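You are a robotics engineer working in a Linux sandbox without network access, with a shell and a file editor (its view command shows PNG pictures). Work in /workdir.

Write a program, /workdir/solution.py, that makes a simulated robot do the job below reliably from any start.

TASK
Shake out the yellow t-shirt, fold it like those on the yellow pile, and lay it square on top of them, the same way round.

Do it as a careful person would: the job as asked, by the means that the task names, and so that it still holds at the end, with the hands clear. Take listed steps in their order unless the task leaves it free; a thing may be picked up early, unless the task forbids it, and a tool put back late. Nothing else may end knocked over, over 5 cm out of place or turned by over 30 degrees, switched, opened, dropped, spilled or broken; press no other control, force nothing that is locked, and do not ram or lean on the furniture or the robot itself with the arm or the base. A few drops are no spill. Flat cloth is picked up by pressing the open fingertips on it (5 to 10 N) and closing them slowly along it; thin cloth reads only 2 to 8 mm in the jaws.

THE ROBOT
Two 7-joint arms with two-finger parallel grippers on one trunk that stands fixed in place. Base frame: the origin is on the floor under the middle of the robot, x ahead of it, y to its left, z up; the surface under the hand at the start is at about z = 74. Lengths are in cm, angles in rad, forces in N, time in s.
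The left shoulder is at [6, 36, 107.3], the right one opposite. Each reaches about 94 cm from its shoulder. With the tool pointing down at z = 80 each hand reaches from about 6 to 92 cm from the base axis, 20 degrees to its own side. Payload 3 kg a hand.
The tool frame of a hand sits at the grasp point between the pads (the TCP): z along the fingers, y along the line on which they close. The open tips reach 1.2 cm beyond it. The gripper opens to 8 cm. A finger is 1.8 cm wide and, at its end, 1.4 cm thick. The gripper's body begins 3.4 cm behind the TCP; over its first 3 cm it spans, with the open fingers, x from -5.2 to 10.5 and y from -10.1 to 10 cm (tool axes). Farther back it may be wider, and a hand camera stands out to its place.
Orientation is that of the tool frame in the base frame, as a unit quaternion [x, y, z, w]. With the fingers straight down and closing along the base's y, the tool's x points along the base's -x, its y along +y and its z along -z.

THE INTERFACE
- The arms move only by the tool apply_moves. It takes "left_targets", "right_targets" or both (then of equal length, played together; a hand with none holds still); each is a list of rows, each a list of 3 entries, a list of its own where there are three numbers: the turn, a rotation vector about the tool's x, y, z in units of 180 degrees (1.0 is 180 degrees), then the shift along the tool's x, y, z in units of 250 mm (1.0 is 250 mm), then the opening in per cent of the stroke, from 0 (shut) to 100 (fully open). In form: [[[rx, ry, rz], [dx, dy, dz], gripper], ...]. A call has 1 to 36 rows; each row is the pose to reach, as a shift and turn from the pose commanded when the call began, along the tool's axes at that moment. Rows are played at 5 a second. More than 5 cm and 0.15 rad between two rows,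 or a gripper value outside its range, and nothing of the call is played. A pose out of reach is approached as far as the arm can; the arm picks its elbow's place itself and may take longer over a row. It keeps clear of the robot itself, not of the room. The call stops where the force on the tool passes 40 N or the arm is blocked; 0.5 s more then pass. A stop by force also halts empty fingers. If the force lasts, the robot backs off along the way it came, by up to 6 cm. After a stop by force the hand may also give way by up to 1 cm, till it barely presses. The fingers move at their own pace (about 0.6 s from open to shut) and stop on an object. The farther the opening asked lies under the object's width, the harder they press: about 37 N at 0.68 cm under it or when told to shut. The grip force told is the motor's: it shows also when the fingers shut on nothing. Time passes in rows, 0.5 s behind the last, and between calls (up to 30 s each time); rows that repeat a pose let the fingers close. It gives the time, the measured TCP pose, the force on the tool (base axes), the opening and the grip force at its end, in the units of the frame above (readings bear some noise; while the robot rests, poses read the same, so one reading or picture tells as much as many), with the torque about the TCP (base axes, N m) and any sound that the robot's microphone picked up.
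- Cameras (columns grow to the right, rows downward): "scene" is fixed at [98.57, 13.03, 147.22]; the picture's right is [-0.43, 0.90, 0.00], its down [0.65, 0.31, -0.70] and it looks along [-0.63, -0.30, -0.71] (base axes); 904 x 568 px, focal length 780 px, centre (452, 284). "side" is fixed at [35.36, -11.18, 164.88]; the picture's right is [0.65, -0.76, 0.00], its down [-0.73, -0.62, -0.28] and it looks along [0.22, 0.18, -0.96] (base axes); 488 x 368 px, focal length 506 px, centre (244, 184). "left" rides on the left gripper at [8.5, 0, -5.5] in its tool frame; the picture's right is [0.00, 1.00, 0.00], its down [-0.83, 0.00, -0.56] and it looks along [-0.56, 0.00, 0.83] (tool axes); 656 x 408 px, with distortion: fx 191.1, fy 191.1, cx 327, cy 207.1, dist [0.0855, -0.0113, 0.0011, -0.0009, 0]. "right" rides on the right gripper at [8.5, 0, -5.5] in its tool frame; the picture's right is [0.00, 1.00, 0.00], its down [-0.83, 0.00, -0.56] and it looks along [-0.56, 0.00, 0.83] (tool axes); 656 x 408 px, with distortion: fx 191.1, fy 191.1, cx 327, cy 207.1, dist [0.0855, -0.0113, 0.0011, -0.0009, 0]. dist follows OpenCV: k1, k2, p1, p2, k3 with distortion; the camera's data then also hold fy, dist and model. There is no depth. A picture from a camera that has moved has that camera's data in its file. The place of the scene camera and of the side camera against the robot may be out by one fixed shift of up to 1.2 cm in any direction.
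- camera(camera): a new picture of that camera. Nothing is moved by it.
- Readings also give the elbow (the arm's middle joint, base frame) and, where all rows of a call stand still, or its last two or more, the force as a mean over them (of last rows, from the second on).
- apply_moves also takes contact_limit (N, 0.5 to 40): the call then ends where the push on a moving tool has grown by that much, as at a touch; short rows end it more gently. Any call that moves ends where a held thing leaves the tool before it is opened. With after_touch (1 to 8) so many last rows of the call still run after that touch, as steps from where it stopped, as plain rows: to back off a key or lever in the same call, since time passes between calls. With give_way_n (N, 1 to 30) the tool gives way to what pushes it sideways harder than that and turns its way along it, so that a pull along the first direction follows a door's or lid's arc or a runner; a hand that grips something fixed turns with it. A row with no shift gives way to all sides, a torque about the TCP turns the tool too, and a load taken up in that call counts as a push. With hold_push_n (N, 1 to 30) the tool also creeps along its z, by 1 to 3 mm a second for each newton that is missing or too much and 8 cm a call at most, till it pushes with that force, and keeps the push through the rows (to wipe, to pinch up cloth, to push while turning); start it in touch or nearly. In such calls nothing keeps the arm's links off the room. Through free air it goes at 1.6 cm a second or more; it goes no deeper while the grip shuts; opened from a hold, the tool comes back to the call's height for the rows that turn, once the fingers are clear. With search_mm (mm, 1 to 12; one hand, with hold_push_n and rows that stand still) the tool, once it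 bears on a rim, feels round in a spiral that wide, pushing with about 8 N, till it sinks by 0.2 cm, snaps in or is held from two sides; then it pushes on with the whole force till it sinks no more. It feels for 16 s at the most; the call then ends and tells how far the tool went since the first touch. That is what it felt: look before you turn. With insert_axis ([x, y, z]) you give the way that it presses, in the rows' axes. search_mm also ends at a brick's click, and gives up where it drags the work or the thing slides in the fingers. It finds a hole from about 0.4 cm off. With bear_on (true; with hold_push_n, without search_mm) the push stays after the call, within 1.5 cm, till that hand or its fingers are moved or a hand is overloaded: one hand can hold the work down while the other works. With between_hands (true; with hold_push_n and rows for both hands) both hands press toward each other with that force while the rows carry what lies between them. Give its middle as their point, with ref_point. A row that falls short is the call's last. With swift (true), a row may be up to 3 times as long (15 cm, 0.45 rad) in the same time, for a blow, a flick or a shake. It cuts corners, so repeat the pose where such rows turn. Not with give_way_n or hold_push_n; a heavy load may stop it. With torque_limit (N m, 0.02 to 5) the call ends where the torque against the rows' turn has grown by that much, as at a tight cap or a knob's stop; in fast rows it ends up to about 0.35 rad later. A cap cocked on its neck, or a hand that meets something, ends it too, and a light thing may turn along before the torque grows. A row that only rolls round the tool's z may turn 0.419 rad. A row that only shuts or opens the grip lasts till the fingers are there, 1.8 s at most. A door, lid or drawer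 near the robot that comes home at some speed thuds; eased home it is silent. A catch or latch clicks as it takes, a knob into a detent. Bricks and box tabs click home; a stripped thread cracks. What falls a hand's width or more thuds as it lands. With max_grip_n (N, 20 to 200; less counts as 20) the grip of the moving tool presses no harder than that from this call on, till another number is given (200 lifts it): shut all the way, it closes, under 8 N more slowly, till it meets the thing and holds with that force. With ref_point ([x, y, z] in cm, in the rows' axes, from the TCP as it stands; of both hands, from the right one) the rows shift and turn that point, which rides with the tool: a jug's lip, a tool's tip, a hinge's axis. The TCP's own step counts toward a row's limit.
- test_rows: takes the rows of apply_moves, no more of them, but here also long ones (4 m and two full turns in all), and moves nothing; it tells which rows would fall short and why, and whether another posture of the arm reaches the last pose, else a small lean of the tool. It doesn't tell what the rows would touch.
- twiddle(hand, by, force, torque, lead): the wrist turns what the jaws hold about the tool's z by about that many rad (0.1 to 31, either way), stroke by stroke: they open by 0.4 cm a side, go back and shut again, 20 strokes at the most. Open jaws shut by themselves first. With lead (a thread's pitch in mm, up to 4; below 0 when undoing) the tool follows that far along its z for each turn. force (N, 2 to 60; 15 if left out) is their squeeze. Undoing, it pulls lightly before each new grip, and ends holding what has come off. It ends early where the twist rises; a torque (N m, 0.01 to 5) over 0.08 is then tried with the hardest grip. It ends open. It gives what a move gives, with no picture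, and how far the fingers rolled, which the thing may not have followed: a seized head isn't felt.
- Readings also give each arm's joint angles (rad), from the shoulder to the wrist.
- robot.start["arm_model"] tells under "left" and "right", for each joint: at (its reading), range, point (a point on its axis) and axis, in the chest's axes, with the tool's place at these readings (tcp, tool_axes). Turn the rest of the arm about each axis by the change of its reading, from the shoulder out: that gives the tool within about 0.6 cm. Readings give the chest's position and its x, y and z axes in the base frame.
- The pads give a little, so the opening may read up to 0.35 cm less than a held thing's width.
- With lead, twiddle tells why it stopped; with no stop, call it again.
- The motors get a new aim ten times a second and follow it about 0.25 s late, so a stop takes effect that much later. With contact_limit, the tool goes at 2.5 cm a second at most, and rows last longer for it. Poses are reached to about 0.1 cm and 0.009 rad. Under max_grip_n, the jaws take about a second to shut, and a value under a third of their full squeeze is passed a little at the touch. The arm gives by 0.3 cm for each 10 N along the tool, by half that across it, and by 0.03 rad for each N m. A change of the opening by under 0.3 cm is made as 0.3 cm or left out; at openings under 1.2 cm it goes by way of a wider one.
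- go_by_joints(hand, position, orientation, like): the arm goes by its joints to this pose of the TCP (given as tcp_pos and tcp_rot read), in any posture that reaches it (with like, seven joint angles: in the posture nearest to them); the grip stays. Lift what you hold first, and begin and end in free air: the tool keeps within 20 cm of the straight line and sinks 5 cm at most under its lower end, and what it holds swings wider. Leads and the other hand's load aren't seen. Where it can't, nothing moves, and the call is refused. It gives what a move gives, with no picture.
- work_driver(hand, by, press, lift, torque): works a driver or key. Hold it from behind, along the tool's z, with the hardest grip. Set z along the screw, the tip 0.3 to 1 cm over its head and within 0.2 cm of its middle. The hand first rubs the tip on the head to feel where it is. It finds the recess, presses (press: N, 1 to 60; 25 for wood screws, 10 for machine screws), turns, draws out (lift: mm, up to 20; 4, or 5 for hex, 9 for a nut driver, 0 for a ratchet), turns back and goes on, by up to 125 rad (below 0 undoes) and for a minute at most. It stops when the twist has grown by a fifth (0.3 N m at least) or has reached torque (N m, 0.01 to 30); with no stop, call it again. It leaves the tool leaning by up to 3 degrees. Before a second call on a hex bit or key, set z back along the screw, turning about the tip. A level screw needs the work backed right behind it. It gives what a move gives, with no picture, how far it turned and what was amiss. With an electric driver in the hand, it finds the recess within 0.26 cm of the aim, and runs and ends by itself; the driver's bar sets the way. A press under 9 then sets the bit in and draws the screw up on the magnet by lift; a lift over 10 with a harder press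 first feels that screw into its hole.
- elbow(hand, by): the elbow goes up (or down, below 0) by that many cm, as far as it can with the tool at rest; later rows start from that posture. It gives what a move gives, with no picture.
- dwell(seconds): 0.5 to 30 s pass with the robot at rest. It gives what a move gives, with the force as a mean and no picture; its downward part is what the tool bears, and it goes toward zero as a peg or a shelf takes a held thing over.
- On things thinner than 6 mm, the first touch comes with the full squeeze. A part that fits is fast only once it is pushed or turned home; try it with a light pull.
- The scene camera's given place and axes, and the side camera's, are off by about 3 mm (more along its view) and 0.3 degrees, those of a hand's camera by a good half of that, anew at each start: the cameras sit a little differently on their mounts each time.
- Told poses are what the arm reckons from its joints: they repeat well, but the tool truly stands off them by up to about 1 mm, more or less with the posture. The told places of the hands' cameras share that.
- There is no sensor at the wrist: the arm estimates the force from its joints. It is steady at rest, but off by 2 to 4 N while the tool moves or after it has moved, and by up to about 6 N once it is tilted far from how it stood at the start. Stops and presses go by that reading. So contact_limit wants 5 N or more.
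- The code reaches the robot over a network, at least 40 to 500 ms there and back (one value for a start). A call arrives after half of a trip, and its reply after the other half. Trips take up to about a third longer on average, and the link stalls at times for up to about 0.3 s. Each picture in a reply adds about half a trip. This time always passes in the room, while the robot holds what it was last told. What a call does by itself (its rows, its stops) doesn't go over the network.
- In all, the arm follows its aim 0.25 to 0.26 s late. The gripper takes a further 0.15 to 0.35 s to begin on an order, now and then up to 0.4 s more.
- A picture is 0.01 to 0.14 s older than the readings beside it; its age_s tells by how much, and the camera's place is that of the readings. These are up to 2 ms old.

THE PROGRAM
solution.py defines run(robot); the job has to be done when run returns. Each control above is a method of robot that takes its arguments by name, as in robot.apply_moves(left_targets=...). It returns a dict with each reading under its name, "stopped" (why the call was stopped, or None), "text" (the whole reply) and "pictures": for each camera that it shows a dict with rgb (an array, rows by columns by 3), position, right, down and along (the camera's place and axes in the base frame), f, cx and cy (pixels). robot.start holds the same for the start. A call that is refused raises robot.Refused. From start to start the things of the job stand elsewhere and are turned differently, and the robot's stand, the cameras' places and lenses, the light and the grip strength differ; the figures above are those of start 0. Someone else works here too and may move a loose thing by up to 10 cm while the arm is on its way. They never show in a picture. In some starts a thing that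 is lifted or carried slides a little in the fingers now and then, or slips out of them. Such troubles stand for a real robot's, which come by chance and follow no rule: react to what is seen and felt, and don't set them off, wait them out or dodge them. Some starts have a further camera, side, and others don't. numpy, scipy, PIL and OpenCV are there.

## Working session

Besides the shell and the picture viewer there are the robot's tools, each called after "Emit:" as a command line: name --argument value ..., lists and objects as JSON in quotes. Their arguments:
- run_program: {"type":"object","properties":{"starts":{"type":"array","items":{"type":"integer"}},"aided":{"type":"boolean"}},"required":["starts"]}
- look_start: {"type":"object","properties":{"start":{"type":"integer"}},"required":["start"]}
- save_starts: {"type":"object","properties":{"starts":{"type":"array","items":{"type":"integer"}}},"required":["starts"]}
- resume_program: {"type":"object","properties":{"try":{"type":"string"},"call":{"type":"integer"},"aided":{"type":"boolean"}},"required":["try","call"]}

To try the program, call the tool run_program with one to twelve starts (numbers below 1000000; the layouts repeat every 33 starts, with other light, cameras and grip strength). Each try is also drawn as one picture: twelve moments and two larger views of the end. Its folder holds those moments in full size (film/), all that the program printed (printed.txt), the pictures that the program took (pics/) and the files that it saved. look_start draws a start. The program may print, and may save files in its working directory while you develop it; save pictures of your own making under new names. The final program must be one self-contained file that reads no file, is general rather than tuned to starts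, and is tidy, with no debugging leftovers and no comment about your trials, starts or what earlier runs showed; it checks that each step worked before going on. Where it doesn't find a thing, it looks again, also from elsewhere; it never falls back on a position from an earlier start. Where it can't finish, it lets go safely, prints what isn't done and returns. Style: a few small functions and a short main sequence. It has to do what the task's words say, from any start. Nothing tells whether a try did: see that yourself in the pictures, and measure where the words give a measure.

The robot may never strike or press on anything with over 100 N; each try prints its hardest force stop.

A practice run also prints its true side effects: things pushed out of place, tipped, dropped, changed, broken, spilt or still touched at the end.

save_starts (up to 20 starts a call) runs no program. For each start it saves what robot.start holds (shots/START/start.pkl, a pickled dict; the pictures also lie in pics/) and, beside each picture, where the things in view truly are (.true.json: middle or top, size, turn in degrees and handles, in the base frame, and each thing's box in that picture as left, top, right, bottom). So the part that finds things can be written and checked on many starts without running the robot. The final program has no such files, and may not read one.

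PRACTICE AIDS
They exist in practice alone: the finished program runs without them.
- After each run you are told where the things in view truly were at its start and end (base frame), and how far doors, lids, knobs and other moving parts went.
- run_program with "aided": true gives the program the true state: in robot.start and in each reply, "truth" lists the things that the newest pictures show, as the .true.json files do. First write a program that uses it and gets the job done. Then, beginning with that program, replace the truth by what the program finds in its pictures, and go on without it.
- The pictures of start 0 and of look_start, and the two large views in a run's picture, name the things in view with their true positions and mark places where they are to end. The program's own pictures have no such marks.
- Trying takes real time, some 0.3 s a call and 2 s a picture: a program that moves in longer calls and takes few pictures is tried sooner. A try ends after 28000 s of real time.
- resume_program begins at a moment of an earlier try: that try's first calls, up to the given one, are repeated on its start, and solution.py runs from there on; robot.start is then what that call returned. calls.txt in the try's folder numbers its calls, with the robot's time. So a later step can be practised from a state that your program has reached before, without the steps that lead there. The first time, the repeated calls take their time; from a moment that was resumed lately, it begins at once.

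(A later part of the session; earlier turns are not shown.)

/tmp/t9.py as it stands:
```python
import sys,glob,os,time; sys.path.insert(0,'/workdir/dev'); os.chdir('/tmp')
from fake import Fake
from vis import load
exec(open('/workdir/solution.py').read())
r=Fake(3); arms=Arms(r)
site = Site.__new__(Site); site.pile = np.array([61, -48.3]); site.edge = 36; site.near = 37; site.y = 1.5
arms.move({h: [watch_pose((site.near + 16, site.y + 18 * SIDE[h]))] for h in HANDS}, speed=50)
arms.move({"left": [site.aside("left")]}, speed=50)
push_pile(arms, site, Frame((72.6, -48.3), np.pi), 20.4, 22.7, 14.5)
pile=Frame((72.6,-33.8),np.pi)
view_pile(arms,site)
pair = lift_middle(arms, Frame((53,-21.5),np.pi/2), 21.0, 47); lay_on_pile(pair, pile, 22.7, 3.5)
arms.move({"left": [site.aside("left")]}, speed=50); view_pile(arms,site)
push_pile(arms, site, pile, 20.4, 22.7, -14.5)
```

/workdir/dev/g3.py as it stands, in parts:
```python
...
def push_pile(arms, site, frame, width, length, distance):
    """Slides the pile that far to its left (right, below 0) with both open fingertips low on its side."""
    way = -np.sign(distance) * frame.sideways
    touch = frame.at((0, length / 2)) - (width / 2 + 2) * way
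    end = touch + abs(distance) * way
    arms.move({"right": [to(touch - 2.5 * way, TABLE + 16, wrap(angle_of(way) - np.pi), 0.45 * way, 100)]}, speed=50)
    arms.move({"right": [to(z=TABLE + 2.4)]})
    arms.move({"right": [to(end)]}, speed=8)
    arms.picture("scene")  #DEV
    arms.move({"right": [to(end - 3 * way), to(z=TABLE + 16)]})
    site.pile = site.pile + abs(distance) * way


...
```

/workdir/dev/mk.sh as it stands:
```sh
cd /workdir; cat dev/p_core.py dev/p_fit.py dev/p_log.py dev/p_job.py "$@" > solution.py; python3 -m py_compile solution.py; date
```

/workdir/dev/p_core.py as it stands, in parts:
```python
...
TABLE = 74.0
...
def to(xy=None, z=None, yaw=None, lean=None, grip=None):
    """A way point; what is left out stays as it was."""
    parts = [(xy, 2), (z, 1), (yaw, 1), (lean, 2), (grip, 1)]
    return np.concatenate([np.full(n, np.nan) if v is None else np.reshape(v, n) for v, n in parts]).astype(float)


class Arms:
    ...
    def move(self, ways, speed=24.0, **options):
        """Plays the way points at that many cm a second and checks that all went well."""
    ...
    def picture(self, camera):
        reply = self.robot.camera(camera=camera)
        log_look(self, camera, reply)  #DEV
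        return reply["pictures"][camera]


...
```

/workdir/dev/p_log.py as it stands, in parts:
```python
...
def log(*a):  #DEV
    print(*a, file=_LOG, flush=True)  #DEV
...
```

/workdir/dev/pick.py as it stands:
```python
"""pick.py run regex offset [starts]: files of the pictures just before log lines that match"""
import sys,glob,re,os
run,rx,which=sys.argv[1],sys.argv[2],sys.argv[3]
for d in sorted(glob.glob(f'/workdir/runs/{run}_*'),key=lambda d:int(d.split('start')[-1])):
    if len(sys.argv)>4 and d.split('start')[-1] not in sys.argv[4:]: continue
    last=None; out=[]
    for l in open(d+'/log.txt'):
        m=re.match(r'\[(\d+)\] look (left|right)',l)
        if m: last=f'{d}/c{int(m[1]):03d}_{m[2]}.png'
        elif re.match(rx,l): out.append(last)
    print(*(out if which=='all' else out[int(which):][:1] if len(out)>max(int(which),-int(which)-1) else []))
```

View /workdir/runs/023_start3/film.png

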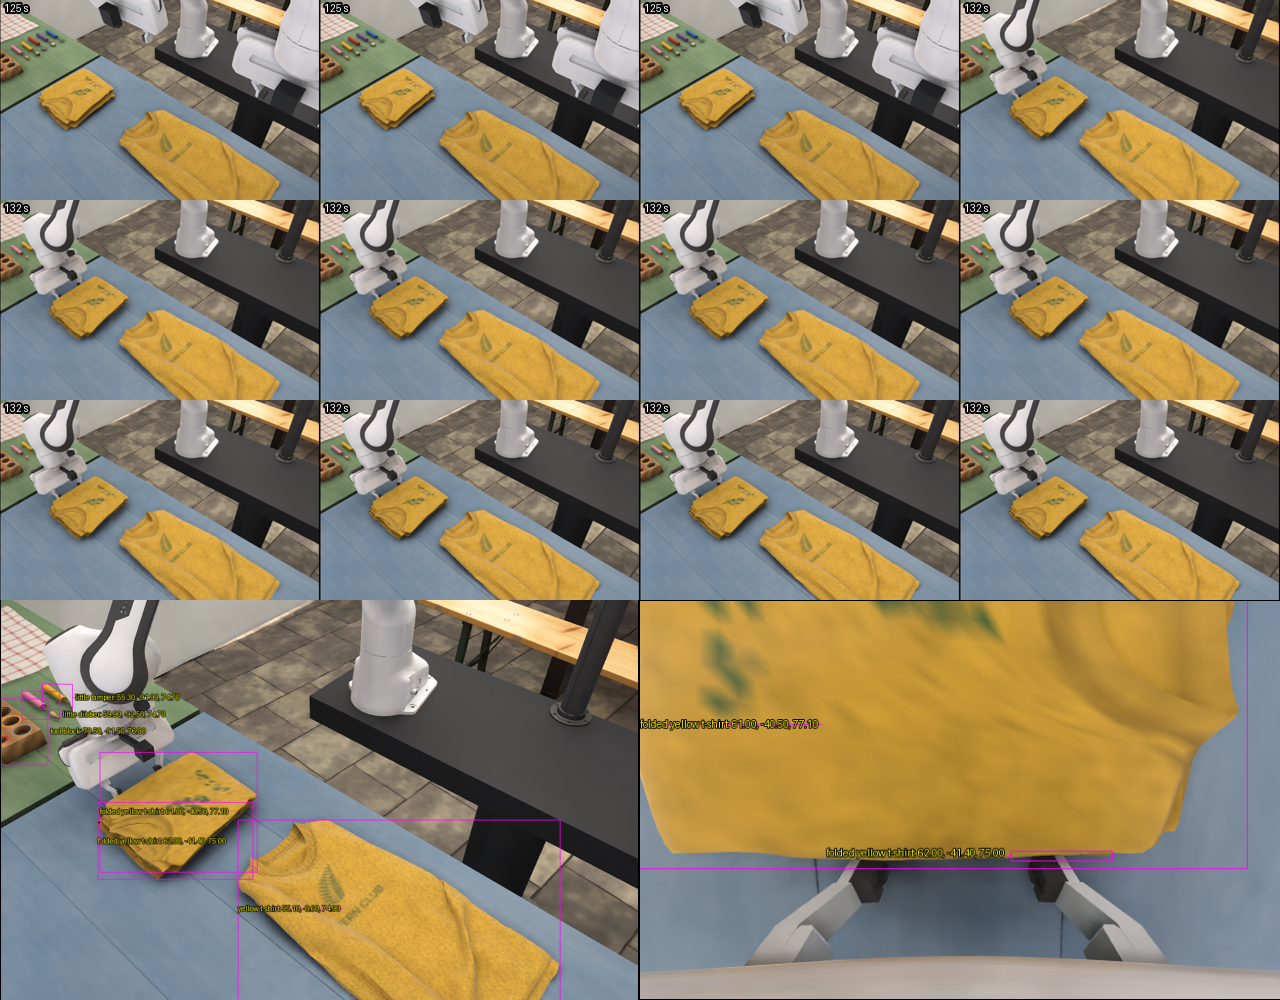

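```bash
cd /workdir; python3 - <<'EOF'
s=open('dev/g3.py').read()
s=s.replace('''0.45 * way, 100)]}, speed=50)
    arms.move({"right": [to(z=TABLE + 2.4)]})
    arms.move({"right": [to(end)]}, speed=8)
''','''0.35 * way, 100)]}, speed=50)
    arms.move({"right": [to(z=TABLE + 1.75)]})
    for spot in np.linspace(touch, end, 8):
        try:
            arms.move({"right": [to(spot, TABLE + 1.75)]}, speed=5)
        except Setback as e:
            log(arms.reply["text"][:600]); arms.picture("right")
''')
open('dev/g3.py','w').write(s)
EOF
sh dev/mk.sh dev/g3.py; python3 /tmp/t9.py; wc -l /tmp/log.txt
```

```text
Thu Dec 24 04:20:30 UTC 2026
40 /tmp/log.txt
```

Emit:
resume_program --try "015_start3" --call 52 --aided true

```text
start 3: the program ran to its end; ended at 186 s after 33 calls; force stops 3, the hardest at 40 N; side effects: tee pile was pushed out of place; party tee is still touched; picture: runs/024_start3/film.png
truly, at the start (base frame, cm): yellow t-shirt middle [66.5, -9.5, 77.0], its own corners (two of the hem, then the upper outer ends) [[59.3, -6.0, 74.2], [64.9, -12.1, 74.5], [63.7, -17.6, 74.1], [62.8, 0.3, 74.1]], the middle of its top edge [75.8, -13.8, 74.9], 18% lying open; potted nerve plant middle [44.0, 41.5, 77.3], turned -90.0 degrees; folded yellow t-shirt middle [61.0, -48.3, 77.1], turned -89.0 degrees; folded yellow t-shirt middle [61.9, -47.8, 75.0], turned -91.0 degrees; glasshouse roof middle [54.0, 49.0, 77.3], turned -90.0 degrees; potted moss middle [44.0, 49.0, 76.5], turned -90.0 degrees; eaves frame middle [68.0, 49.0, 74.5], turned -90.0 degrees
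truly, at the end (base frame, cm): yellow t-shirt middle [59.0, -37.8, 78.9], its own corners (two of the hem, then the upper outer ends) [[65.7, -32.0, 79.9], [69.9, -46.5, 78.3], [65.0, -43.4, 79.0], [64.5, -26.2, 77.8]], the middle of its top edge [71.6, -38.0, 78.3], 33% lying open; folded yellow t-shirt middle [61.4, -36.8, 77.1], turned -86.0 degrees; folded yellow t-shirt middle [62.4, -36.9, 75.0], turned -87.0 degrees; potted nerve plant middle [44.0, 41.5, 77.3], turned -90.0 degrees; potted moss middle [44.0, 49.0, 76.5], turned -90.0 degrees; glasshouse roof middle [54.0, 49.0, 77.3], turned -90.0 degrees
SETBACK stopped in row 3 (right hand): the force on the tool passed its limit at 40 N (the readings are from after the stop); the commanded pose is now the measured one
```

```bash
cd /workdir; cat runs/024_start3/log.txt | cut -c1-330
```

```text
strip [54.8, -22.6] [23.3, 47.0]
[1] t=127.0 w=3 n=4 g21 swift l:[41.9, 48.8, 112.1] y0.00 L0.00,0.00 F[-0.8, 0.8, 2.0] o8.0 q[0.5, -0.7, -0.4, 0.1] 
[2] t=129.6 w=5 n=6 g52 swift r:[61.4, -62.9, 90.1] y-1.57 L0.00,0.35 F[-1.9, 0.5, -0.4] o8.0 q[-0.7, 0.2, 0.3, 0.9] 
[3] t=131.5 w=7 n=3 g69 r:[61.4, -63.0, 75.7] y-1.57 L0.00,0.35 F[-2.3, -1.6, 1.4] o8.0 q[-0.7, 0.2, 0.3, 0.8] 
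[4] t=132.7 w=8 n=3 g72 r:[61.4, -60.4, 75.7] y-1.57 L0.00,0.35 F[-0.4, -0.8, 1.6] o8.0 q[-0.6, 0.2, 0.3, 0.8] 
[5] t=133.9 w=10 n=3 g71 r:[61.4, -58.5, 75.8] y-1.57 L0.00,0.35 F[-0.3, -1.3, 2.6] o8.0 q[-0.6, 0.2, 0.3, 0.9] 
[6] t=135.1 w=13 n=3 g70 r:[61.3, -56.4, 75.9] y-1.57 L0.00,0.35 F[-0.7, -2.5, 5.8] o8.0 q[-0.6, 0.2, 0.3, 0.9] 
[7] t=136.3 w=15 n=3 g69 r:[61.4, -54.4, 76.0] y-1.57 L0.00,0.35 F[-0.8, -6.1, 7.3] o8.0 q[-0.6, 0.2, 0.3, 0.9] 
[8] t=137.5 w=18 n=3 g68 r:[61.4, -52.3, 76.1] y-1.57 L0.00,0.35 F[-1.5, -4.6, 8.5] o8.0 q[-0.6, 0.2, 0.3, 0.9] 
[9] t=138.7 w=20 n=3 g67 r:[61.4, -50.4, 76.2] y-1.57 L0.00,0.35 F[-2.8, -7.8, 11.3] o8.0 q[-0.5, 0.2, 0.3, 0.9] 
[10] t=139.7 w=22 n=3 g66 r:[61.4, -49.9, 76.2] y-1.57 L0.01,0.36 F[-0.8, -0.2, 0.8] o8.0 q[-0.5, 0.2, 0.3, 0.9] MISS 1.9 STOP stopped in row 3 (right hand): the force on the tool passed its limit at 40 N (the reading
t: 139.7
left_tcp_pos: [42.0, 48.71, 112.08]
left_tcp_rot: [0.001, 1.0, 0.001, -0.002]
left_contact_force: [0.3, 1.0, 1.6]
left_moment: [0.07, -0.05, 0.08]
left_opening: 8.0
left_finger_force: 0.1
left_joint angles: [0.476, -0.723, -0.67, 2.456, -0.44, 1.319, 0.056]
left_elbow: [-5.9, 47.9, 135.29]
right_tcp_pos: [61.38, -49.92, 76.15]
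right_tcp_rot: [0.696, 0.696, 0.127, -0.123]
right_contact_force: [-0.8, -0.2, 0.8]
right_moment: [0.11, -0.01, 0.0]
right_opening: 8.0
right_finger_force: 0.1
right_joint angles: [-0.538, 0.663, 0.23, 2.009, 0.333, 0.627, 0.939]
right_elbow: [29.11, -47.6, 127.
[11] look right own [[63.0, 23.9, 75.0], [48.4, 23.5, 74.2], [57.8, -8.6, 74.1], [57.9, -13.5, 74.3]] neck [55.0, -22.6, 74.2] open 0.59 top 77.3{} PILE[([62.0, -38.4], -88.0), ([60.9, -38.4], -86.0)]
[12] t=141.1 w=27 n=4 g66 r:[61.4, -48.3, 76.4] y-1.57 L0.00,0.35 F[0.3, -1.4, 1.7] o8.0 q[-0.5, 0.2, 0.3, 1.0] MISS 2.4 STOP stopped in row 4 (right hand): the force on the tool passed its limit at 40 N (the reading
t: 141.1
left_tcp_pos: [41.99, 48.72, 112.08]
left_tcp_rot: [0.001, 1.0, 0.001, -0.002]
left_contact_force: [-0.2, 0.8, 1.1]
left_moment: [0.06, -0.06, 0.15]
left_opening: 8.0
left_finger_force: 0.0
left_joint angles: [0.476, -0.723, -0.67, 2.456, -0.44, 1.319, 0.054]
left_elbow: [-5.9, 47.9, 135.29]
right_tcp_pos: [61.45, -48.31, 76.41]
right_tcp_rot: [0.696, 0.696, 0.126, -0.123]
right_contact_force: [0.3, -1.4, 1.7]
right_moment: [0.18, 0.13, 0.1]
right_opening: 8.0
right_finger_force: 0.0
right_joint angles: [-0.517, 0.651, 0.239, 2.03, 0.342, 0.613, 0.956]
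right_elbow: [29.19, -46.88, 127
[13] look right own [[63.0, 23.9, 75.0], [48.4, 23.5, 74.2], [57.8, -8.6, 74.1], [57.9, -13.5, 74.3]] neck [55.0, -22.6, 74.2] open 0.59 top 77.3{} PILE[([62.0, -37.0], -88.0), ([60.9, -36.8], -87.0)]
[14] look scene own [[63.0, 23.9, 75.0], [48.4, 23.5, 74.2], [57.8, -8.6, 74.1], [57.9, -13.5, 74.3]] neck [55.0, -22.6, 74.2] open 0.59 top 77.3{} PILE[([62.0, -37.0], -88.0), ([60.9, -36.8], -87.0)]
[15] t=142.8 w=31 n=4 g62 r:[61.2, -49.0, 90.0] y-1.57 L0.00,0.35 F[0.2, 0.3, 0.8] o8.0 q[-0.5, 0.2, 0.3, 1.0] 
[16] t=144.4 w=33 n=4 g50 swift r:[62.8, -18.8, 110.0] y0.00 L-0.20,0.00 F[0.5, 0.0, -0.3] o8.0 q[-0.2, 0.5, -0.1, 0.3] 
[17] look right own [[63.0, 23.9, 75.0], [48.4, 23.5, 74.2], [57.8, -8.6, 74.1], [57.9, -13.5, 74.3]] neck [55.0, -22.6, 74.2] open 0.59 top 77.3{} PILE[([60.9, -36.8], -87.0), ([62.0, -37.0], -88.0)]
[18] t=145.5 w=36 n=2 g53 swift r:[62.8, -33.8, 110.0] y0.00 L-0.20,0.00 F[1.4, -0.8, 0.9] o8.0 q[-0.3, 0.4, -0.1, 0.1] 
[19] look right own [[63.0, 23.9, 75.0], [48.4, 23.5, 74.2], [57.8, -8.6, 74.1], [57.9, -13.5, 74.3]] neck [55.0, -22.6, 74.2] open 0.59 top 77.3{} PILE[([60.9, -36.8], -87.0), ([62.0, -37.0], -88.0)]
pile [60.7, -37.1] 2.9999999999999996 0.9790419492004149 541 0.9365151590236778
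pile box [72.0, -36.3] -3.075 [20.4, 22.8]
[20] t=148.3 w=41 n=8 g4 swift l:[61.2, 1.5, 84.2] y-3.14 L-0.38,-0.04 F[-0.6, 0.8, 1.2] o6.02 q[0.8, -0.4, 0.5, -2.9] r:[48.0, 1.6, 84.0] y0.00 L0.41,0.05 F[1.0, 0.5, -1.6] o6.02 q[0.4, 0.2, -1.2, 1.8] 
[21] t=150.2 w=54 n=3 g4 l:[61.1, 1.5, 75.9] y-3.14 L-0.38,-0.04 F[-0.2, 1.3, 4.3] o5.98 q[0.8, -0.3, 0.5, -2.9] r:[48.2, 1.6, 76.1] y0.00 L0.40,0.05 F[2.1, 2.7, 5.8] o5.98 q[0.5, 0.1, -1.5, 2.0] 
[22] t=160.2 w=144 n=11 g5 hold_push_n l:[61.1, 1.6, 75.8] y-3.15 L-0.37,-0.04 F[-3.1, 1.7, 11.5] o0.42 q[0.8, -0.3, 0.5, -2.9] r:[48.3, 1.6, 76.0] y-0.00 L0.40,0.05 F[-0.6, -0.5, 11.1] o0.48 q[0.5, 0.1, -1.5, 2.0] 
[23] t=163.4 w=178 n=8 g4 l:[61.1, -12.6, 101.5] y-3.15 L-0.36,-0.08 F[-2.4, 0.6, -0.7] o0.38 q[0.7, -0.3, 0.5, -2.6] r:[48.3, -12.4, 101.6] y-0.00 L0.40,-0.00 F[2.7, 0.7, -1.5] o0.48 q[0.2, 0.3, -0.3, 0.8] 
run-up -1.0
[24] t=169.7 w=243 n=24 g4 l:[72.6, -30.0, 104.4] y-1.51 L0.63,-0.85 F[0.0, 2.7, 3.0] o0.38 q[0.9, -0.3, 0.9, -1.2] r:[73.5, -42.6, 104.5] y1.64 L-0.02,0.36 F[-0.3, -0.2, 2.0] o0.45 q[0.1, -0.4, 0.6, -2.0] 
[25] look scene own [[69.8, -33.2, 83.3], [73.1, -45.9, 82.4], [73.4, -41.5, 87.9], [74.2, -31.1, 85.9]] neck [74.4, -37.7, 80.7] open 0.13 top 106.2{} PILE[([60.9, -36.8], -87.0), ([62.0, -37.0], -88.0)]
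[26] t=174.7 w=320 n=20 g9 l:[50.4, -31.5, 80.1] y-1.51 L0.02,-0.36 F[-4.7, 2.0, 11.3] o0.38 q[1.2, -0.4, 0.8, -1.0] r:[51.4, -44.2, 80.2] y1.64 L-0.02,0.36 F[-3.9, 0.8, 16.3] o0.45 q[0.2, -0.4, 0.8, -2.6] 
[27] t=178.2 w=391 n=3 g9 l:[50.5, -31.3, 87.5] y-1.51 L0.02,-0.36 F[-2.1, 1.2, -0.8] o3.97 q[1.2, -0.4, 0.7, -0.9] r:[51.4, -44.2, 87.6] y1.64 L-0.02,0.36 F[1.1, 1.5, 0.6] o4.03 q[0.2, -0.5, 0.6, -2.4] 
[28] t=180.7 w=395 n=9 g16 swift l:[41.9, 48.6, 111.7] y0.00 L0.00,0.00 F[-0.8, -0.2, 2.2] o3.97 q[0.6, -0.8, -0.5, 0.1] 
[29] t=182.5 w=398 n=5 g55 swift r:[62.6, -37.2, 109.7] y0.00 L-0.20,0.00 F[-0.5, -1.4, -1.3] o8.0 q[0.5, -0.6, 0.1, -0.1] 
[30] look right own [[65.7, -32.1, 80.0], [69.9, -46.5, 78.3], [65.0, -43.4, 79.0], [64.5, -26.1, 78.0]] neck [71.6, -38.0, 78.3] open 0.33 top 81.9{} PILE[([61.4, -36.8], -86.0), ([62.4, -36.9], -87.0)]
stack [-2.7, -0.4] [3.1, 1.6] 364 [-0.5, 14.3]
[31] look scene own [[65.7, -32.1, 80.0], [69.9, -46.5, 78.3], [65.0, -43.4, 79.0], [64.5, -26.1, 78.0]] neck [71.6, -38.0, 78.3] open 0.33 top 81.9{} PILE[([61.4, -36.8], -86.0), ([62.4, -36.9], -87.0)]
[32] t=184.2 w=402 n=4 g48 swift r:[59.5, -22.4, 89.7] y1.64 L0.02,-0.35 F[-1.3, -0.3, -0.8] o8.0 q[0.7, -0.3, -0.3, -1.1] 
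[33] t=185.8 w=410 n=3 g49 r:[59.4, -22.4, 75.4] y1.64 L0.01,-0.35 F[0.4, 0.4, 0.6] o7.97 q[0.6, -0.3, -0.3, -1.0] STOP stopped in row 3 (right hand): the force on the tool passed its limit at 40 N (the reading
SETBACK stopped in row 3 (right hand): the force on the tool passed its limit at 40 N (the readings are from after the stop); the commanded pose is now the measured one
```

View /workdir/runs/024_start3/film.png

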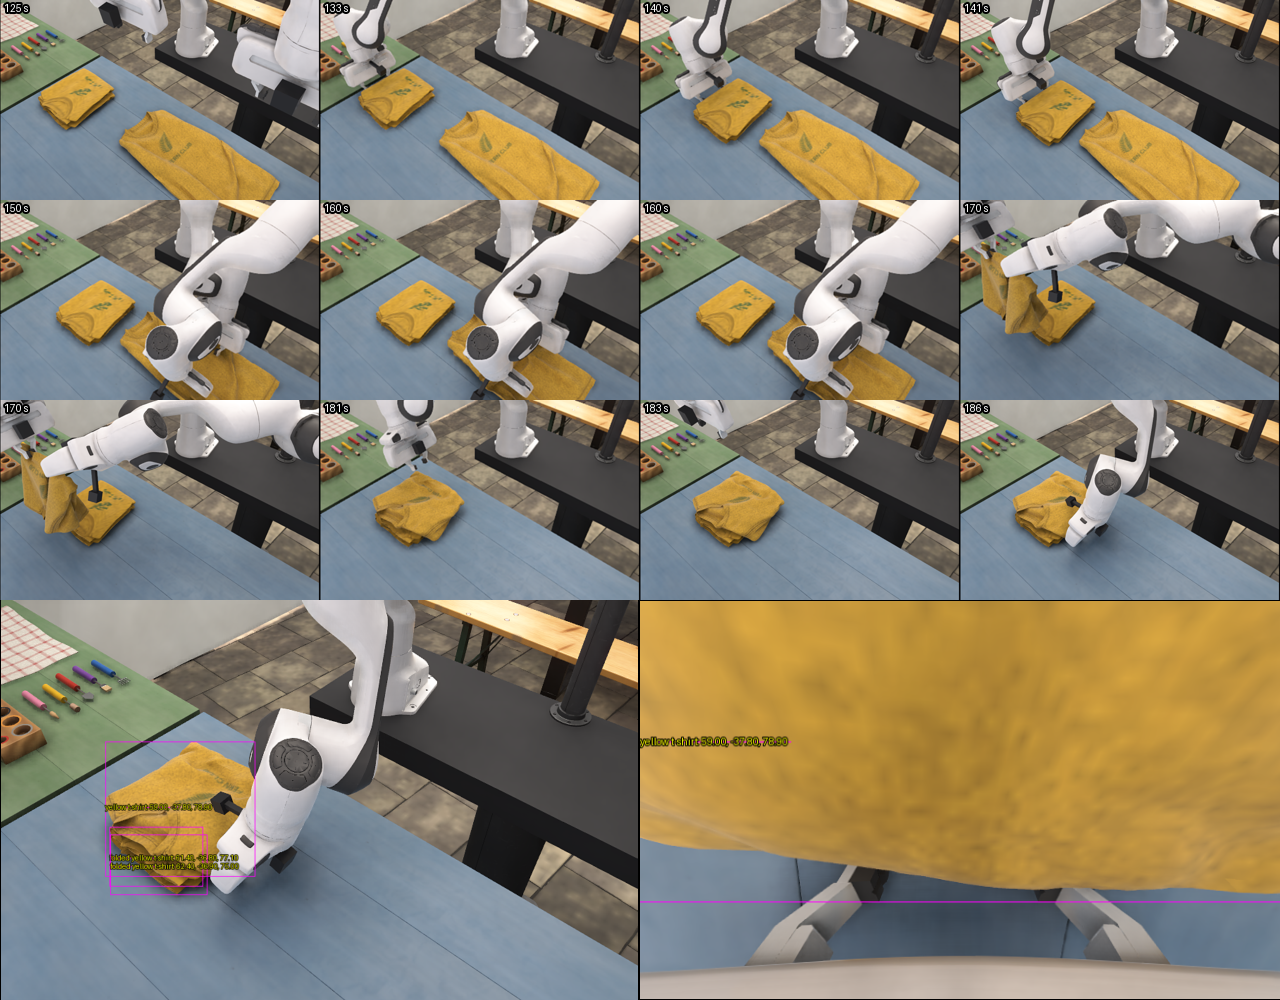

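```bash
cd /workdir; cat dev/brief.sh; for s in 0 1 4 5 6 7 10 12 13 14 15 24; do echo "== $s"; grep -E "^(tail|fit|line|strip|SETBACK|stack|tension)" runs/020_start$s/log.txt | cut -c1-210; done
```

```text
for d in /workdir/runs/$1_*; do echo "== $d"; grep -E "^[a-zA-Z]|STOP|MISS" $d/log.txt | sed "s/[{}']//g; s/, /,/g; s/: /:/g; s/ F\[[^]]*\]//g; s/ q\[[^]]*\]//g" | cut -c1-${C:-210} | grep -Ev "${V:-^site}"; done
== 0
tail [48.1, -1.0] [-0.0, -1.0] length 43.6
tail [41.8, -11.3] [-0.3, -1.0] length 54.3
fit [58.1, -7.5] 139.1 {'coll': (1.0, 1.0), 'shou': (1.0, 1.0), 'slee': (0.7, 1.0), 'cuff': (0.2, 0.9), 'armp': (0.0, 1.0), 'side': (0.0, 0.7), 'hem': (0.0, 0.0)} [-17.2, 42.8]
tension 1.6 44.4
fit [44.7, -18.8] 87.6 {'coll': (1.0, 1.0), 'shou': (0.1, 1.0), 'slee': (0.0, 1.0), 'cuff': (0.0, 0.9), 'armp': (0.0, 0.8), 'side': (0.0, 0.8), 'hem': (0.2, 0.9)} 57.0
line [-9.6, 1.2] [-9.6, 46.3] True True
tension -0.3 43.8
strip [53.0, -18.1] 1.58 [19.4, 47.5] 0.937 432 [-1.3, 14.6]
stack [0.1, 0.5] [1.3, 1.0] 354 [-1.6, 13.0]
== 1
tail [50.9, -0.0] [0.1, -1.0] length 44.1
tail [34.6, -6.6] [-0.6, -0.8] length 52.8
fit [59.8, -5.6] 141.5 {'coll': (1.0, 1.0), 'shou': (1.0, 1.0), 'slee': (0.8, 1.0), 'cuff': (0.6, 1.0), 'armp': (0.5, 0.8), 'side': (0.0, 0.6), 'hem': (0.0, 0.0)} [-17.1, 42.7]
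tension 1.0 44.6
fit [44.5, -16.9] 90.2 {'coll': (1.0, 1.0), 'shou': (0.1, 1.0), 'slee': (0.0, 1.0), 'cuff': (0.0, 0.9), 'armp': (0.0, 0.8), 'side': (0.0, 1.0), 'hem': (0.2, 1.0)} 67.0
line [-9.6, 1.5] [-9.6, 46.2] True True
tension -0.1 43.4
strip [52.9, -16.4] 1.57 [19.4, 47.8] 0.946 466 [-1.6, 14.9]
stack [-1.5, -2.1] [1.3, 0.5] 423 [-1.0, 13.5]
== 4
tail [47.4, 16.1] [-0.4, -0.9] length 42.8
tail [55.2, 9.0] [-0.1, -1.0] length 50.5
tail [38.1, 18.5] [-0.2, -1.0] length 42.0
tail [40.5, 9.4] [-0.2, -1.0] length 50.1
tail [46.1, 11.7] [0.1, -1.0] length 47.2
tail [48.4, 16.5] [-0.2, -1.0] length 42.4
tail [47.1, 12.0] [0.2, -1.0] length 46.9
SETBACK the shirt did not come open
== 5
tail [48.9, 4.5] [-0.2, -1.0] length 44.2
tail [38.5, -3.4] [-0.4, -0.9] length 53.1
fit [58.4, -1.5] 138.9 {'coll': (1.0, 1.0), 'shou': (1.0, 1.0), 'slee': (0.2, 1.0), 'cuff': (0.0, 1.0), 'armp': (0.0, 0.8), 'side': (0.0, 0.7), 'hem': (0.0, 0.0)} [-16.7, 43.0]
tension 1.9 43.3
fit [47.1, -12.2] 92.1 {'coll': (1.0, 1.0), 'shou': (0.5, 1.0), 'slee': (0.0, 1.0), 'cuff': (0.0, 0.9), 'armp': (0.0, 0.7), 'side': (0.0, 0.7), 'hem': (0.0, 0.2)} 188.0
line [-9.6, 1.2] [-9.6, 44.5] True False
tension 0.7 42.0
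fit [44.6, -12.1] 86.4 {'coll': (1.0, 1.0), 'shou': (0.1, 1.0), 'slee': (0.0, 1.0), 'cuff': (0.0, 1.0), 'armp': (0.0, 1.0), 'side': (0.0, 0.9), 'hem': (0.4, 0.9)} 0.0
line [-9.6, 1.2] [-9.6, 46.4] False True
tension 0.9 43.9
fit [43.9, -11.4] 87.5 {'coll': (1.0, 1.0), 'shou': (0.2, 1.0), 'slee': (0.0, 1.0), 'cuff': (0.0, 0.9), 'armp': (0.0, 0.7), 'side': (0.0, 1.0), 'hem': (0.5, 1.0)} 22.0
line [-9.6, 0.8] [-9.6, 46.7] True True
tension 1.4 44.5
strip [53.9, -11.9] 1.58 [19.2, 47.8] 0.957 458 [-1.4, 14.6]
stack [-1.8, -2.6] [1.3, 0.2] 432 [-0.3, 12.3]
== 6
tail [48.2, -0.5] [-0.1, -1.0] length 44.5
tail [45.0, -10.3] [0.1, -1.0] length 54.4
fit [57.0, -5.8] 138.5 {'coll': (1.0, 1.0), 'shou': (1.0, 1.0), 'slee': (0.7, 1.0), 'cuff': (0.0, 1.0), 'armp': (0.0, 1.0), 'side': (0.0, 0.7), 'hem': (0.0, 0.0)} [-17.3, 42.1]
tension 3.3 43.8
fit [44.6, -16.2] 89.2 {'coll': (0.0, 0.8), 'shou': (0.0, 0.5), 'slee': (0.0, 1.0), 'cuff': (0.0, 0.9), 'armp': (0.0, 0.8), 'side': (0.0, 0.8), 'hem': (0.2, 0.2)} 46.0
line [-9.6, 2.3] [-9.6, 44.7] True False
tension 0.3 41.1
fit [46.0, -15.5] 91.7 {'coll': (1.0, 1.0), 'shou': (0.5, 1.0), 'slee': (0.0, 1.0), 'cuff': (0.0, 1.0), 'armp': (0.0, 0.8), 'side': (0.0, 0.9), 'hem': (0.3, 0.7)} 0.0
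line [-9.6, 1.0] [-9.6, 45.6] False True
tension 1.1 43.2
fit [44.0, -15.7] 87.4 {'coll': (1.0, 1.0), 'shou': (0.3, 1.0), 'slee': (0.0, 1.0), 'cuff': (0.0, 0.9), 'armp': (0.0, 1.0), 'side': (0.0, 1.0), 'hem': (0.5, 1.0)} 10.0
line [-9.6, 0.6] [-9.6, 46.2] True True
tension 0.5 44.3
strip [54.4, -16.5] 1.6 [19.9, 47.6] 0.968 396 [-1.7, 13.6]
stack [-1.1, -1.9] [1.8, 0.3] 444 [-1.8, 12.1]
== 7
tail [49.4, 19.5] [-0.1, -1.0] length 44.3
tail [38.6, 10.8] [-0.4, -0.9] length 54.0
fit [57.1, 13.4] 138.6 {'coll': (1.0, 1.0), 'shou': (1.0, 1.0), 'slee': (0.4, 1.0), 'cuff': (0.0, 1.0), 'armp': (0.0, 0.8), 'side': (0.0, 0.6), 'hem': (0.0, 0.0)} [-17.7, 42.4]
tension 3.5 43.8
fit [41.9, 3.2] 86.1 {'coll': (1.0, 1.0), 'shou': (0.1, 1.0), 'slee': (0.0, 1.0), 'cuff': (0.0, 0.9), 'armp': (0.0, 0.8), 'side': (0.0, 0.5), 'hem': (0.0, 0.0)} 6.0
line [-9.6, 0.9] [-9.6, 36.0] False False
tension 0.2 33.8
fit [44.9, 9.1] 91.8 {'coll': (1.0, 1.0), 'shou': (0.3, 1.0), 'slee': (0.0, 1.0), 'cuff': (0.0, 0.9), 'armp': (0.0, 1.0), 'side': (0.0, 1.0), 'hem': (0.0, 0.7)} 0.0
line [-9.6, 0.8] [-9.6, 46.2] True True
tension 0.3 44.1
strip [53.3, 3.5] 1.58 [18.9, 47.1] 0.958 0 
SETBACK the sides are not folded neatly
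== 10
tail [48.0, 1.0] [-0.1, -1.0] length 41.2
tail [39.2, 3.2] [0.0, -1.0] length 40.3
tail [39.8, -6.3] [-0.3, -1.0] length 49.4
tail [41.3, -7.3] [0.1, -1.0] length 50.1
tail [42.5, -5.0] [0.1, -1.0] length 47.6
tail [47.2, -7.5] [-0.1, -1.0] length 49.7
tail [45.9, -3.3] [-0.1, -1.0] length 45.5
SETBACK the shirt did not come open
== 12
tail [47.3, 5.2] [-0.3, -1.0] length 43.4
tail [41.1, -6.0] [-0.2, -1.0] length 55.1
fit [58.2, -1.6] 139.1 {'coll': (1.0, 1.0), 'shou': (0.7, 1.0), 'slee': (0.0, 1.0), 'cuff': (0.2, 0.9), 'armp': (0.0, 0.8), 'side': (0.0, 0.7), 'hem': (0.0, 0.0)} [-17.2, 43.0]
tension 0.8 44.6
fit [43.6, -12.6] 86.9 {'coll': (0.9, 1.0), 'shou': (0.0, 1.0), 'slee': (0.0, 1.0), 'cuff': (0.0, 0.9), 'armp': (0.0, 0.8), 'side': (0.0, 0.7), 'hem': (0.0, 0.0)} 49.0
line [-9.6, 1.3] [-9.6, 42.5] True False
tension -1.1 39.9
fit [44.4, -13.2] 86.9 {'coll': (0.0, 0.2), 'shou': (0.0, 0.7), 'slee': (0.0, 1.0), 'cuff': (0.0, 0.9), 'armp': (0.0, 1.0), 'side': (0.0, 0.9), 'hem': (0.5, 0.8)} 0.0
line [-9.6, 1.9] [-9.6, 45.8] False False
tension -0.9 42.6
fit [44.1, -10.8] 95.0 {'coll': (0.9, 1.0), 'shou': (0.0, 1.0), 'slee': (0.0, 1.0), 'cuff': (0.0, 0.9), 'armp': (0.0, 0.8), 'side': (0.0, 1.0), 'hem': (0.2, 1.0)} 0.0
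line [-9.6, 0.7] [-9.6, 46.4] True True
tension -1.0 44.4
strip [54.3, -11.5] 1.61 [20.9, 47.1] 0.941 418 [-3.5, 14.4]
SETBACK the sides are not folded neatly
== 13
tail [45.3, 5.8] [-0.4, -0.9] length 43.3
tail [36.1, -3.3] [-0.3, -1.0] length 54.0
fit [58.3, -0.8] 139.4 {'coll': (1.0, 1.0), 'shou': (0.2, 1.0), 'slee': (0.0, 1.0), 'cuff': (0.3, 1.0), 'armp': (0.5, 0.8), 'side': (0.0, 0.6), 'hem': (0.0, 0.0)} [-17.1, 42.8]
tension 2.5 43.1
fit [49.7, -13.3] 97.4 {'coll': (0.0, 0.0), 'shou': (0.0, 0.0), 'slee': (0.0, 0.5), 'cuff': (0.0, 0.9), 'armp': (0.0, 0.8), 'side': (0.0, 1.0), 'hem': (0.4, 1.0)} 341.0
line [-9.6, 4.0] [-9.6, 46.6] True False
tension 1.3 41.2
fit [45.5, -11.1] 90.9 {'coll': (1.0, 1.0), 'shou': (0.3, 1.0), 'slee': (0.0, 1.0), 'cuff': (0.0, 0.9), 'armp': (0.0, 0.8), 'side': (0.0, 0.8), 'hem': (0.5, 0.9)} 0.0
line [-9.6, 1.1] [-9.6, 46.5] False True
tension 1.5 43.9
fit [45.1, -10.3] 88.5 {'coll': (1.0, 1.0), 'shou': (0.3, 1.0), 'slee': (0.0, 1.0), 'cuff': (0.0, 0.9), 'armp': (0.0, 0.8), 'side': (0.0, 1.0), 'hem': (0.5, 1.0)} 23.0
line [-9.6, 0.9] [-9.6, 46.9] True True
tension 1.6 44.5
strip [54.3, -11.2] 1.58 [19.8, 47.4] 0.976 443 [-1.6, 14.4]
stack [-1.6, -3.4] [0.4, -0.1] 471 [-2.0, 12.2]
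== 14
tail [44.5, 11.9] [-0.2, -1.0] length 41.7
tail [42.1, 4.7] [-0.2, -1.0] length 49.2
tail [46.1, 3.7] [-0.3, -1.0] length 49.8
tail [42.7, -1.0] [0.0, -1.0] length 54.7
fit [56.9, 4.2] 139.3 {'coll': (1.0, 1.0), 'shou': (1.0, 1.0), 'slee': (1.0, 1.0), 'cuff': (0.2, 0.9), 'armp': (0.0, 1.0), 'side': (0.0, 0.7), 'hem': (0.0, 0.0)} [-17.5, 41.4]
tension 4.5 43.4
fit [44.8, -7.3] 89.3 {'coll': (1.0, 1.0), 'shou': (0.1, 1.0), 'slee': (0.0, 1.0), 'cuff': (0.0, 0.9), 'armp': (0.0, 0.8), 'side': (0.0, 0.5), 'hem': (0.0, 0.0)} 84.0
line [-9.6, 1.1] [-9.6, 45.0] True False
tension -0.3 42.6
fit [44.7, -7.6] 82.2 {'coll': (1.0, 1.0), 'shou': (0.3, 1.0), 'slee': (0.0, 1.0), 'cuff': (0.0, 1.0), 'armp': (0.0, 1.0), 'side': (0.0, 1.0), 'hem': (0.3, 1.0)} 0.0
line [-9.6, 1.1] [-9.6, 46.2] False True
tension -0.5 43.8
fit [44.3, -6.3] 89.7 {'coll': (1.0, 1.0), 'shou': (0.3, 1.0), 'slee': (0.0, 1.0), 'cuff': (0.0, 1.0), 'armp': (0.0, 0.8), 'side': (0.0, 1.0), 'hem': (0.5, 1.0)} 17.0
line [-9.6, 0.5] [-9.6, 46.7] True True
tension 0.1 44.9
strip [54.0, -6.2] 1.58 [19.8, 46.9] 0.972 474 [-2.6, 13.9]
SETBACK the sides are not folded neatly
== 15
tail [46.2, 2.0] [-0.5, -0.9] length 42.1
tail [45.3, -10.1] [0.2, -1.0] length 54.1
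fit [56.0, -6.0] 136.9 {'coll': (1.0, 1.0), 'shou': (1.0, 1.0), 'slee': (0.5, 1.0), 'cuff': (0.0, 1.0), 'armp': (0.0, 0.8), 'side': (0.0, 0.7), 'hem': (0.0, 0.0)} [-17.0, 41.9]
tension 3.1 43.9
fit [44.7, -17.1] 90.1 {'coll': (1.0, 1.0), 'shou': (0.3, 1.0), 'slee': (0.0, 1.0), 'cuff': (0.0, 0.9), 'armp': (0.0, 0.8), 'side': (0.0, 1.0), 'hem': (0.0, 0.8)} 64.0
line [-9.6, 1.5] [-9.6, 46.1] True True
tension -0.8 43.3
strip [53.3, -16.2] 1.58 [19.5, 47.0] 0.957 487 [-1.0, 14.2]
stack [-1.3, 0.5] [1.0, 0.7] 495 [-1.9, 13.2]
== 24
tail [53.7, 10.7] [0.3, -1.0] length 43.6
tail [43.0, 7.6] [-0.4, -0.9] length 46.6
tail [50.1, 6.5] [0.2, -1.0] length 47.4
tail [45.5, 4.7] [-0.0, -1.0] length 49.1
tail [40.9, 15.1] [0.3, -0.9] length 39.5
tail [40.4, 9.5] [-0.2, -1.0] length 45.2
tail [42.6, 7.5] [-0.0, -1.0] length 46.7
SETBACK the shirt did not come open
```

```bash
cd /workdir; cat dev/tv.py; F=$(python3 dev/pick.py 020 tail all 4 10 24); echo $F | wc -w; C=55,22 BOX=26,42,0.3 python3 dev/tv.py /tmp/m.png 7 $F
```

```text
"""tv.py out cols file... : top views centred on the shirt, with true key points"""
import sys; sys.path.insert(0,'/workdir/dev')
from vis import *; from mont import montage
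import os
out,cols=sys.argv[1],int(sys.argv[2])
hx,hy,res=[float(v) for v in os.environ.get('BOX','32,38,0.2').split(',')]
ims=[];fs=sys.argv[3:]
for f in fs:
    p=load(f); t=p.get('truth')
    if 'C' in os.environ: c=[float(v) for v in os.environ['C'].split(',')]
    elif t: c=t['centre']
    else:
        big=top(p,74.3,20,110,-30,70,0.5,False).astype(float); b,g,r=np.moveaxis(big,-1,0)
        m=((r-b>0.3*(r+b)+4)&(g>0.55*r)&(g<0.95*r)).astype(np.uint8)
        n,lab,st,ce=cv2.connectedComponentsWithStats(m)
        ok=[i for i in range(1,n) if st[i,4]>400]
        i=min(ok,key=lambda i:ce[i][0]) if ok else 0
        c=[110-ce[i][1]*0.5,70-ce[i][0]*0.5]
    x1,y1=round(c[0]+hx),round(c[1]+hy)
    im=top(p,z=float(os.environ.get('Z',74.3)),x0=x1-2*hx,x1=x1,y0=y1-2*hy,y1=y1,res=res)
    if t and not os.environ.get('NOT'):
        for q,col in zip(t['own_corners']+[t['neck']],[(0,0,255),(255,0,255),(255,0,0),(255,255,0),(0,0,0)]):
            cv2.circle(im,(int((y1-q[1])/res),int((x1-q[0])/res)),3,col,-1)
    ims.append(im)
cv2.imwrite(out,montage(ims,cols,labels=[f.split('runs/')[-1].replace('start','').replace('.png','') for f in fs]))
21
```

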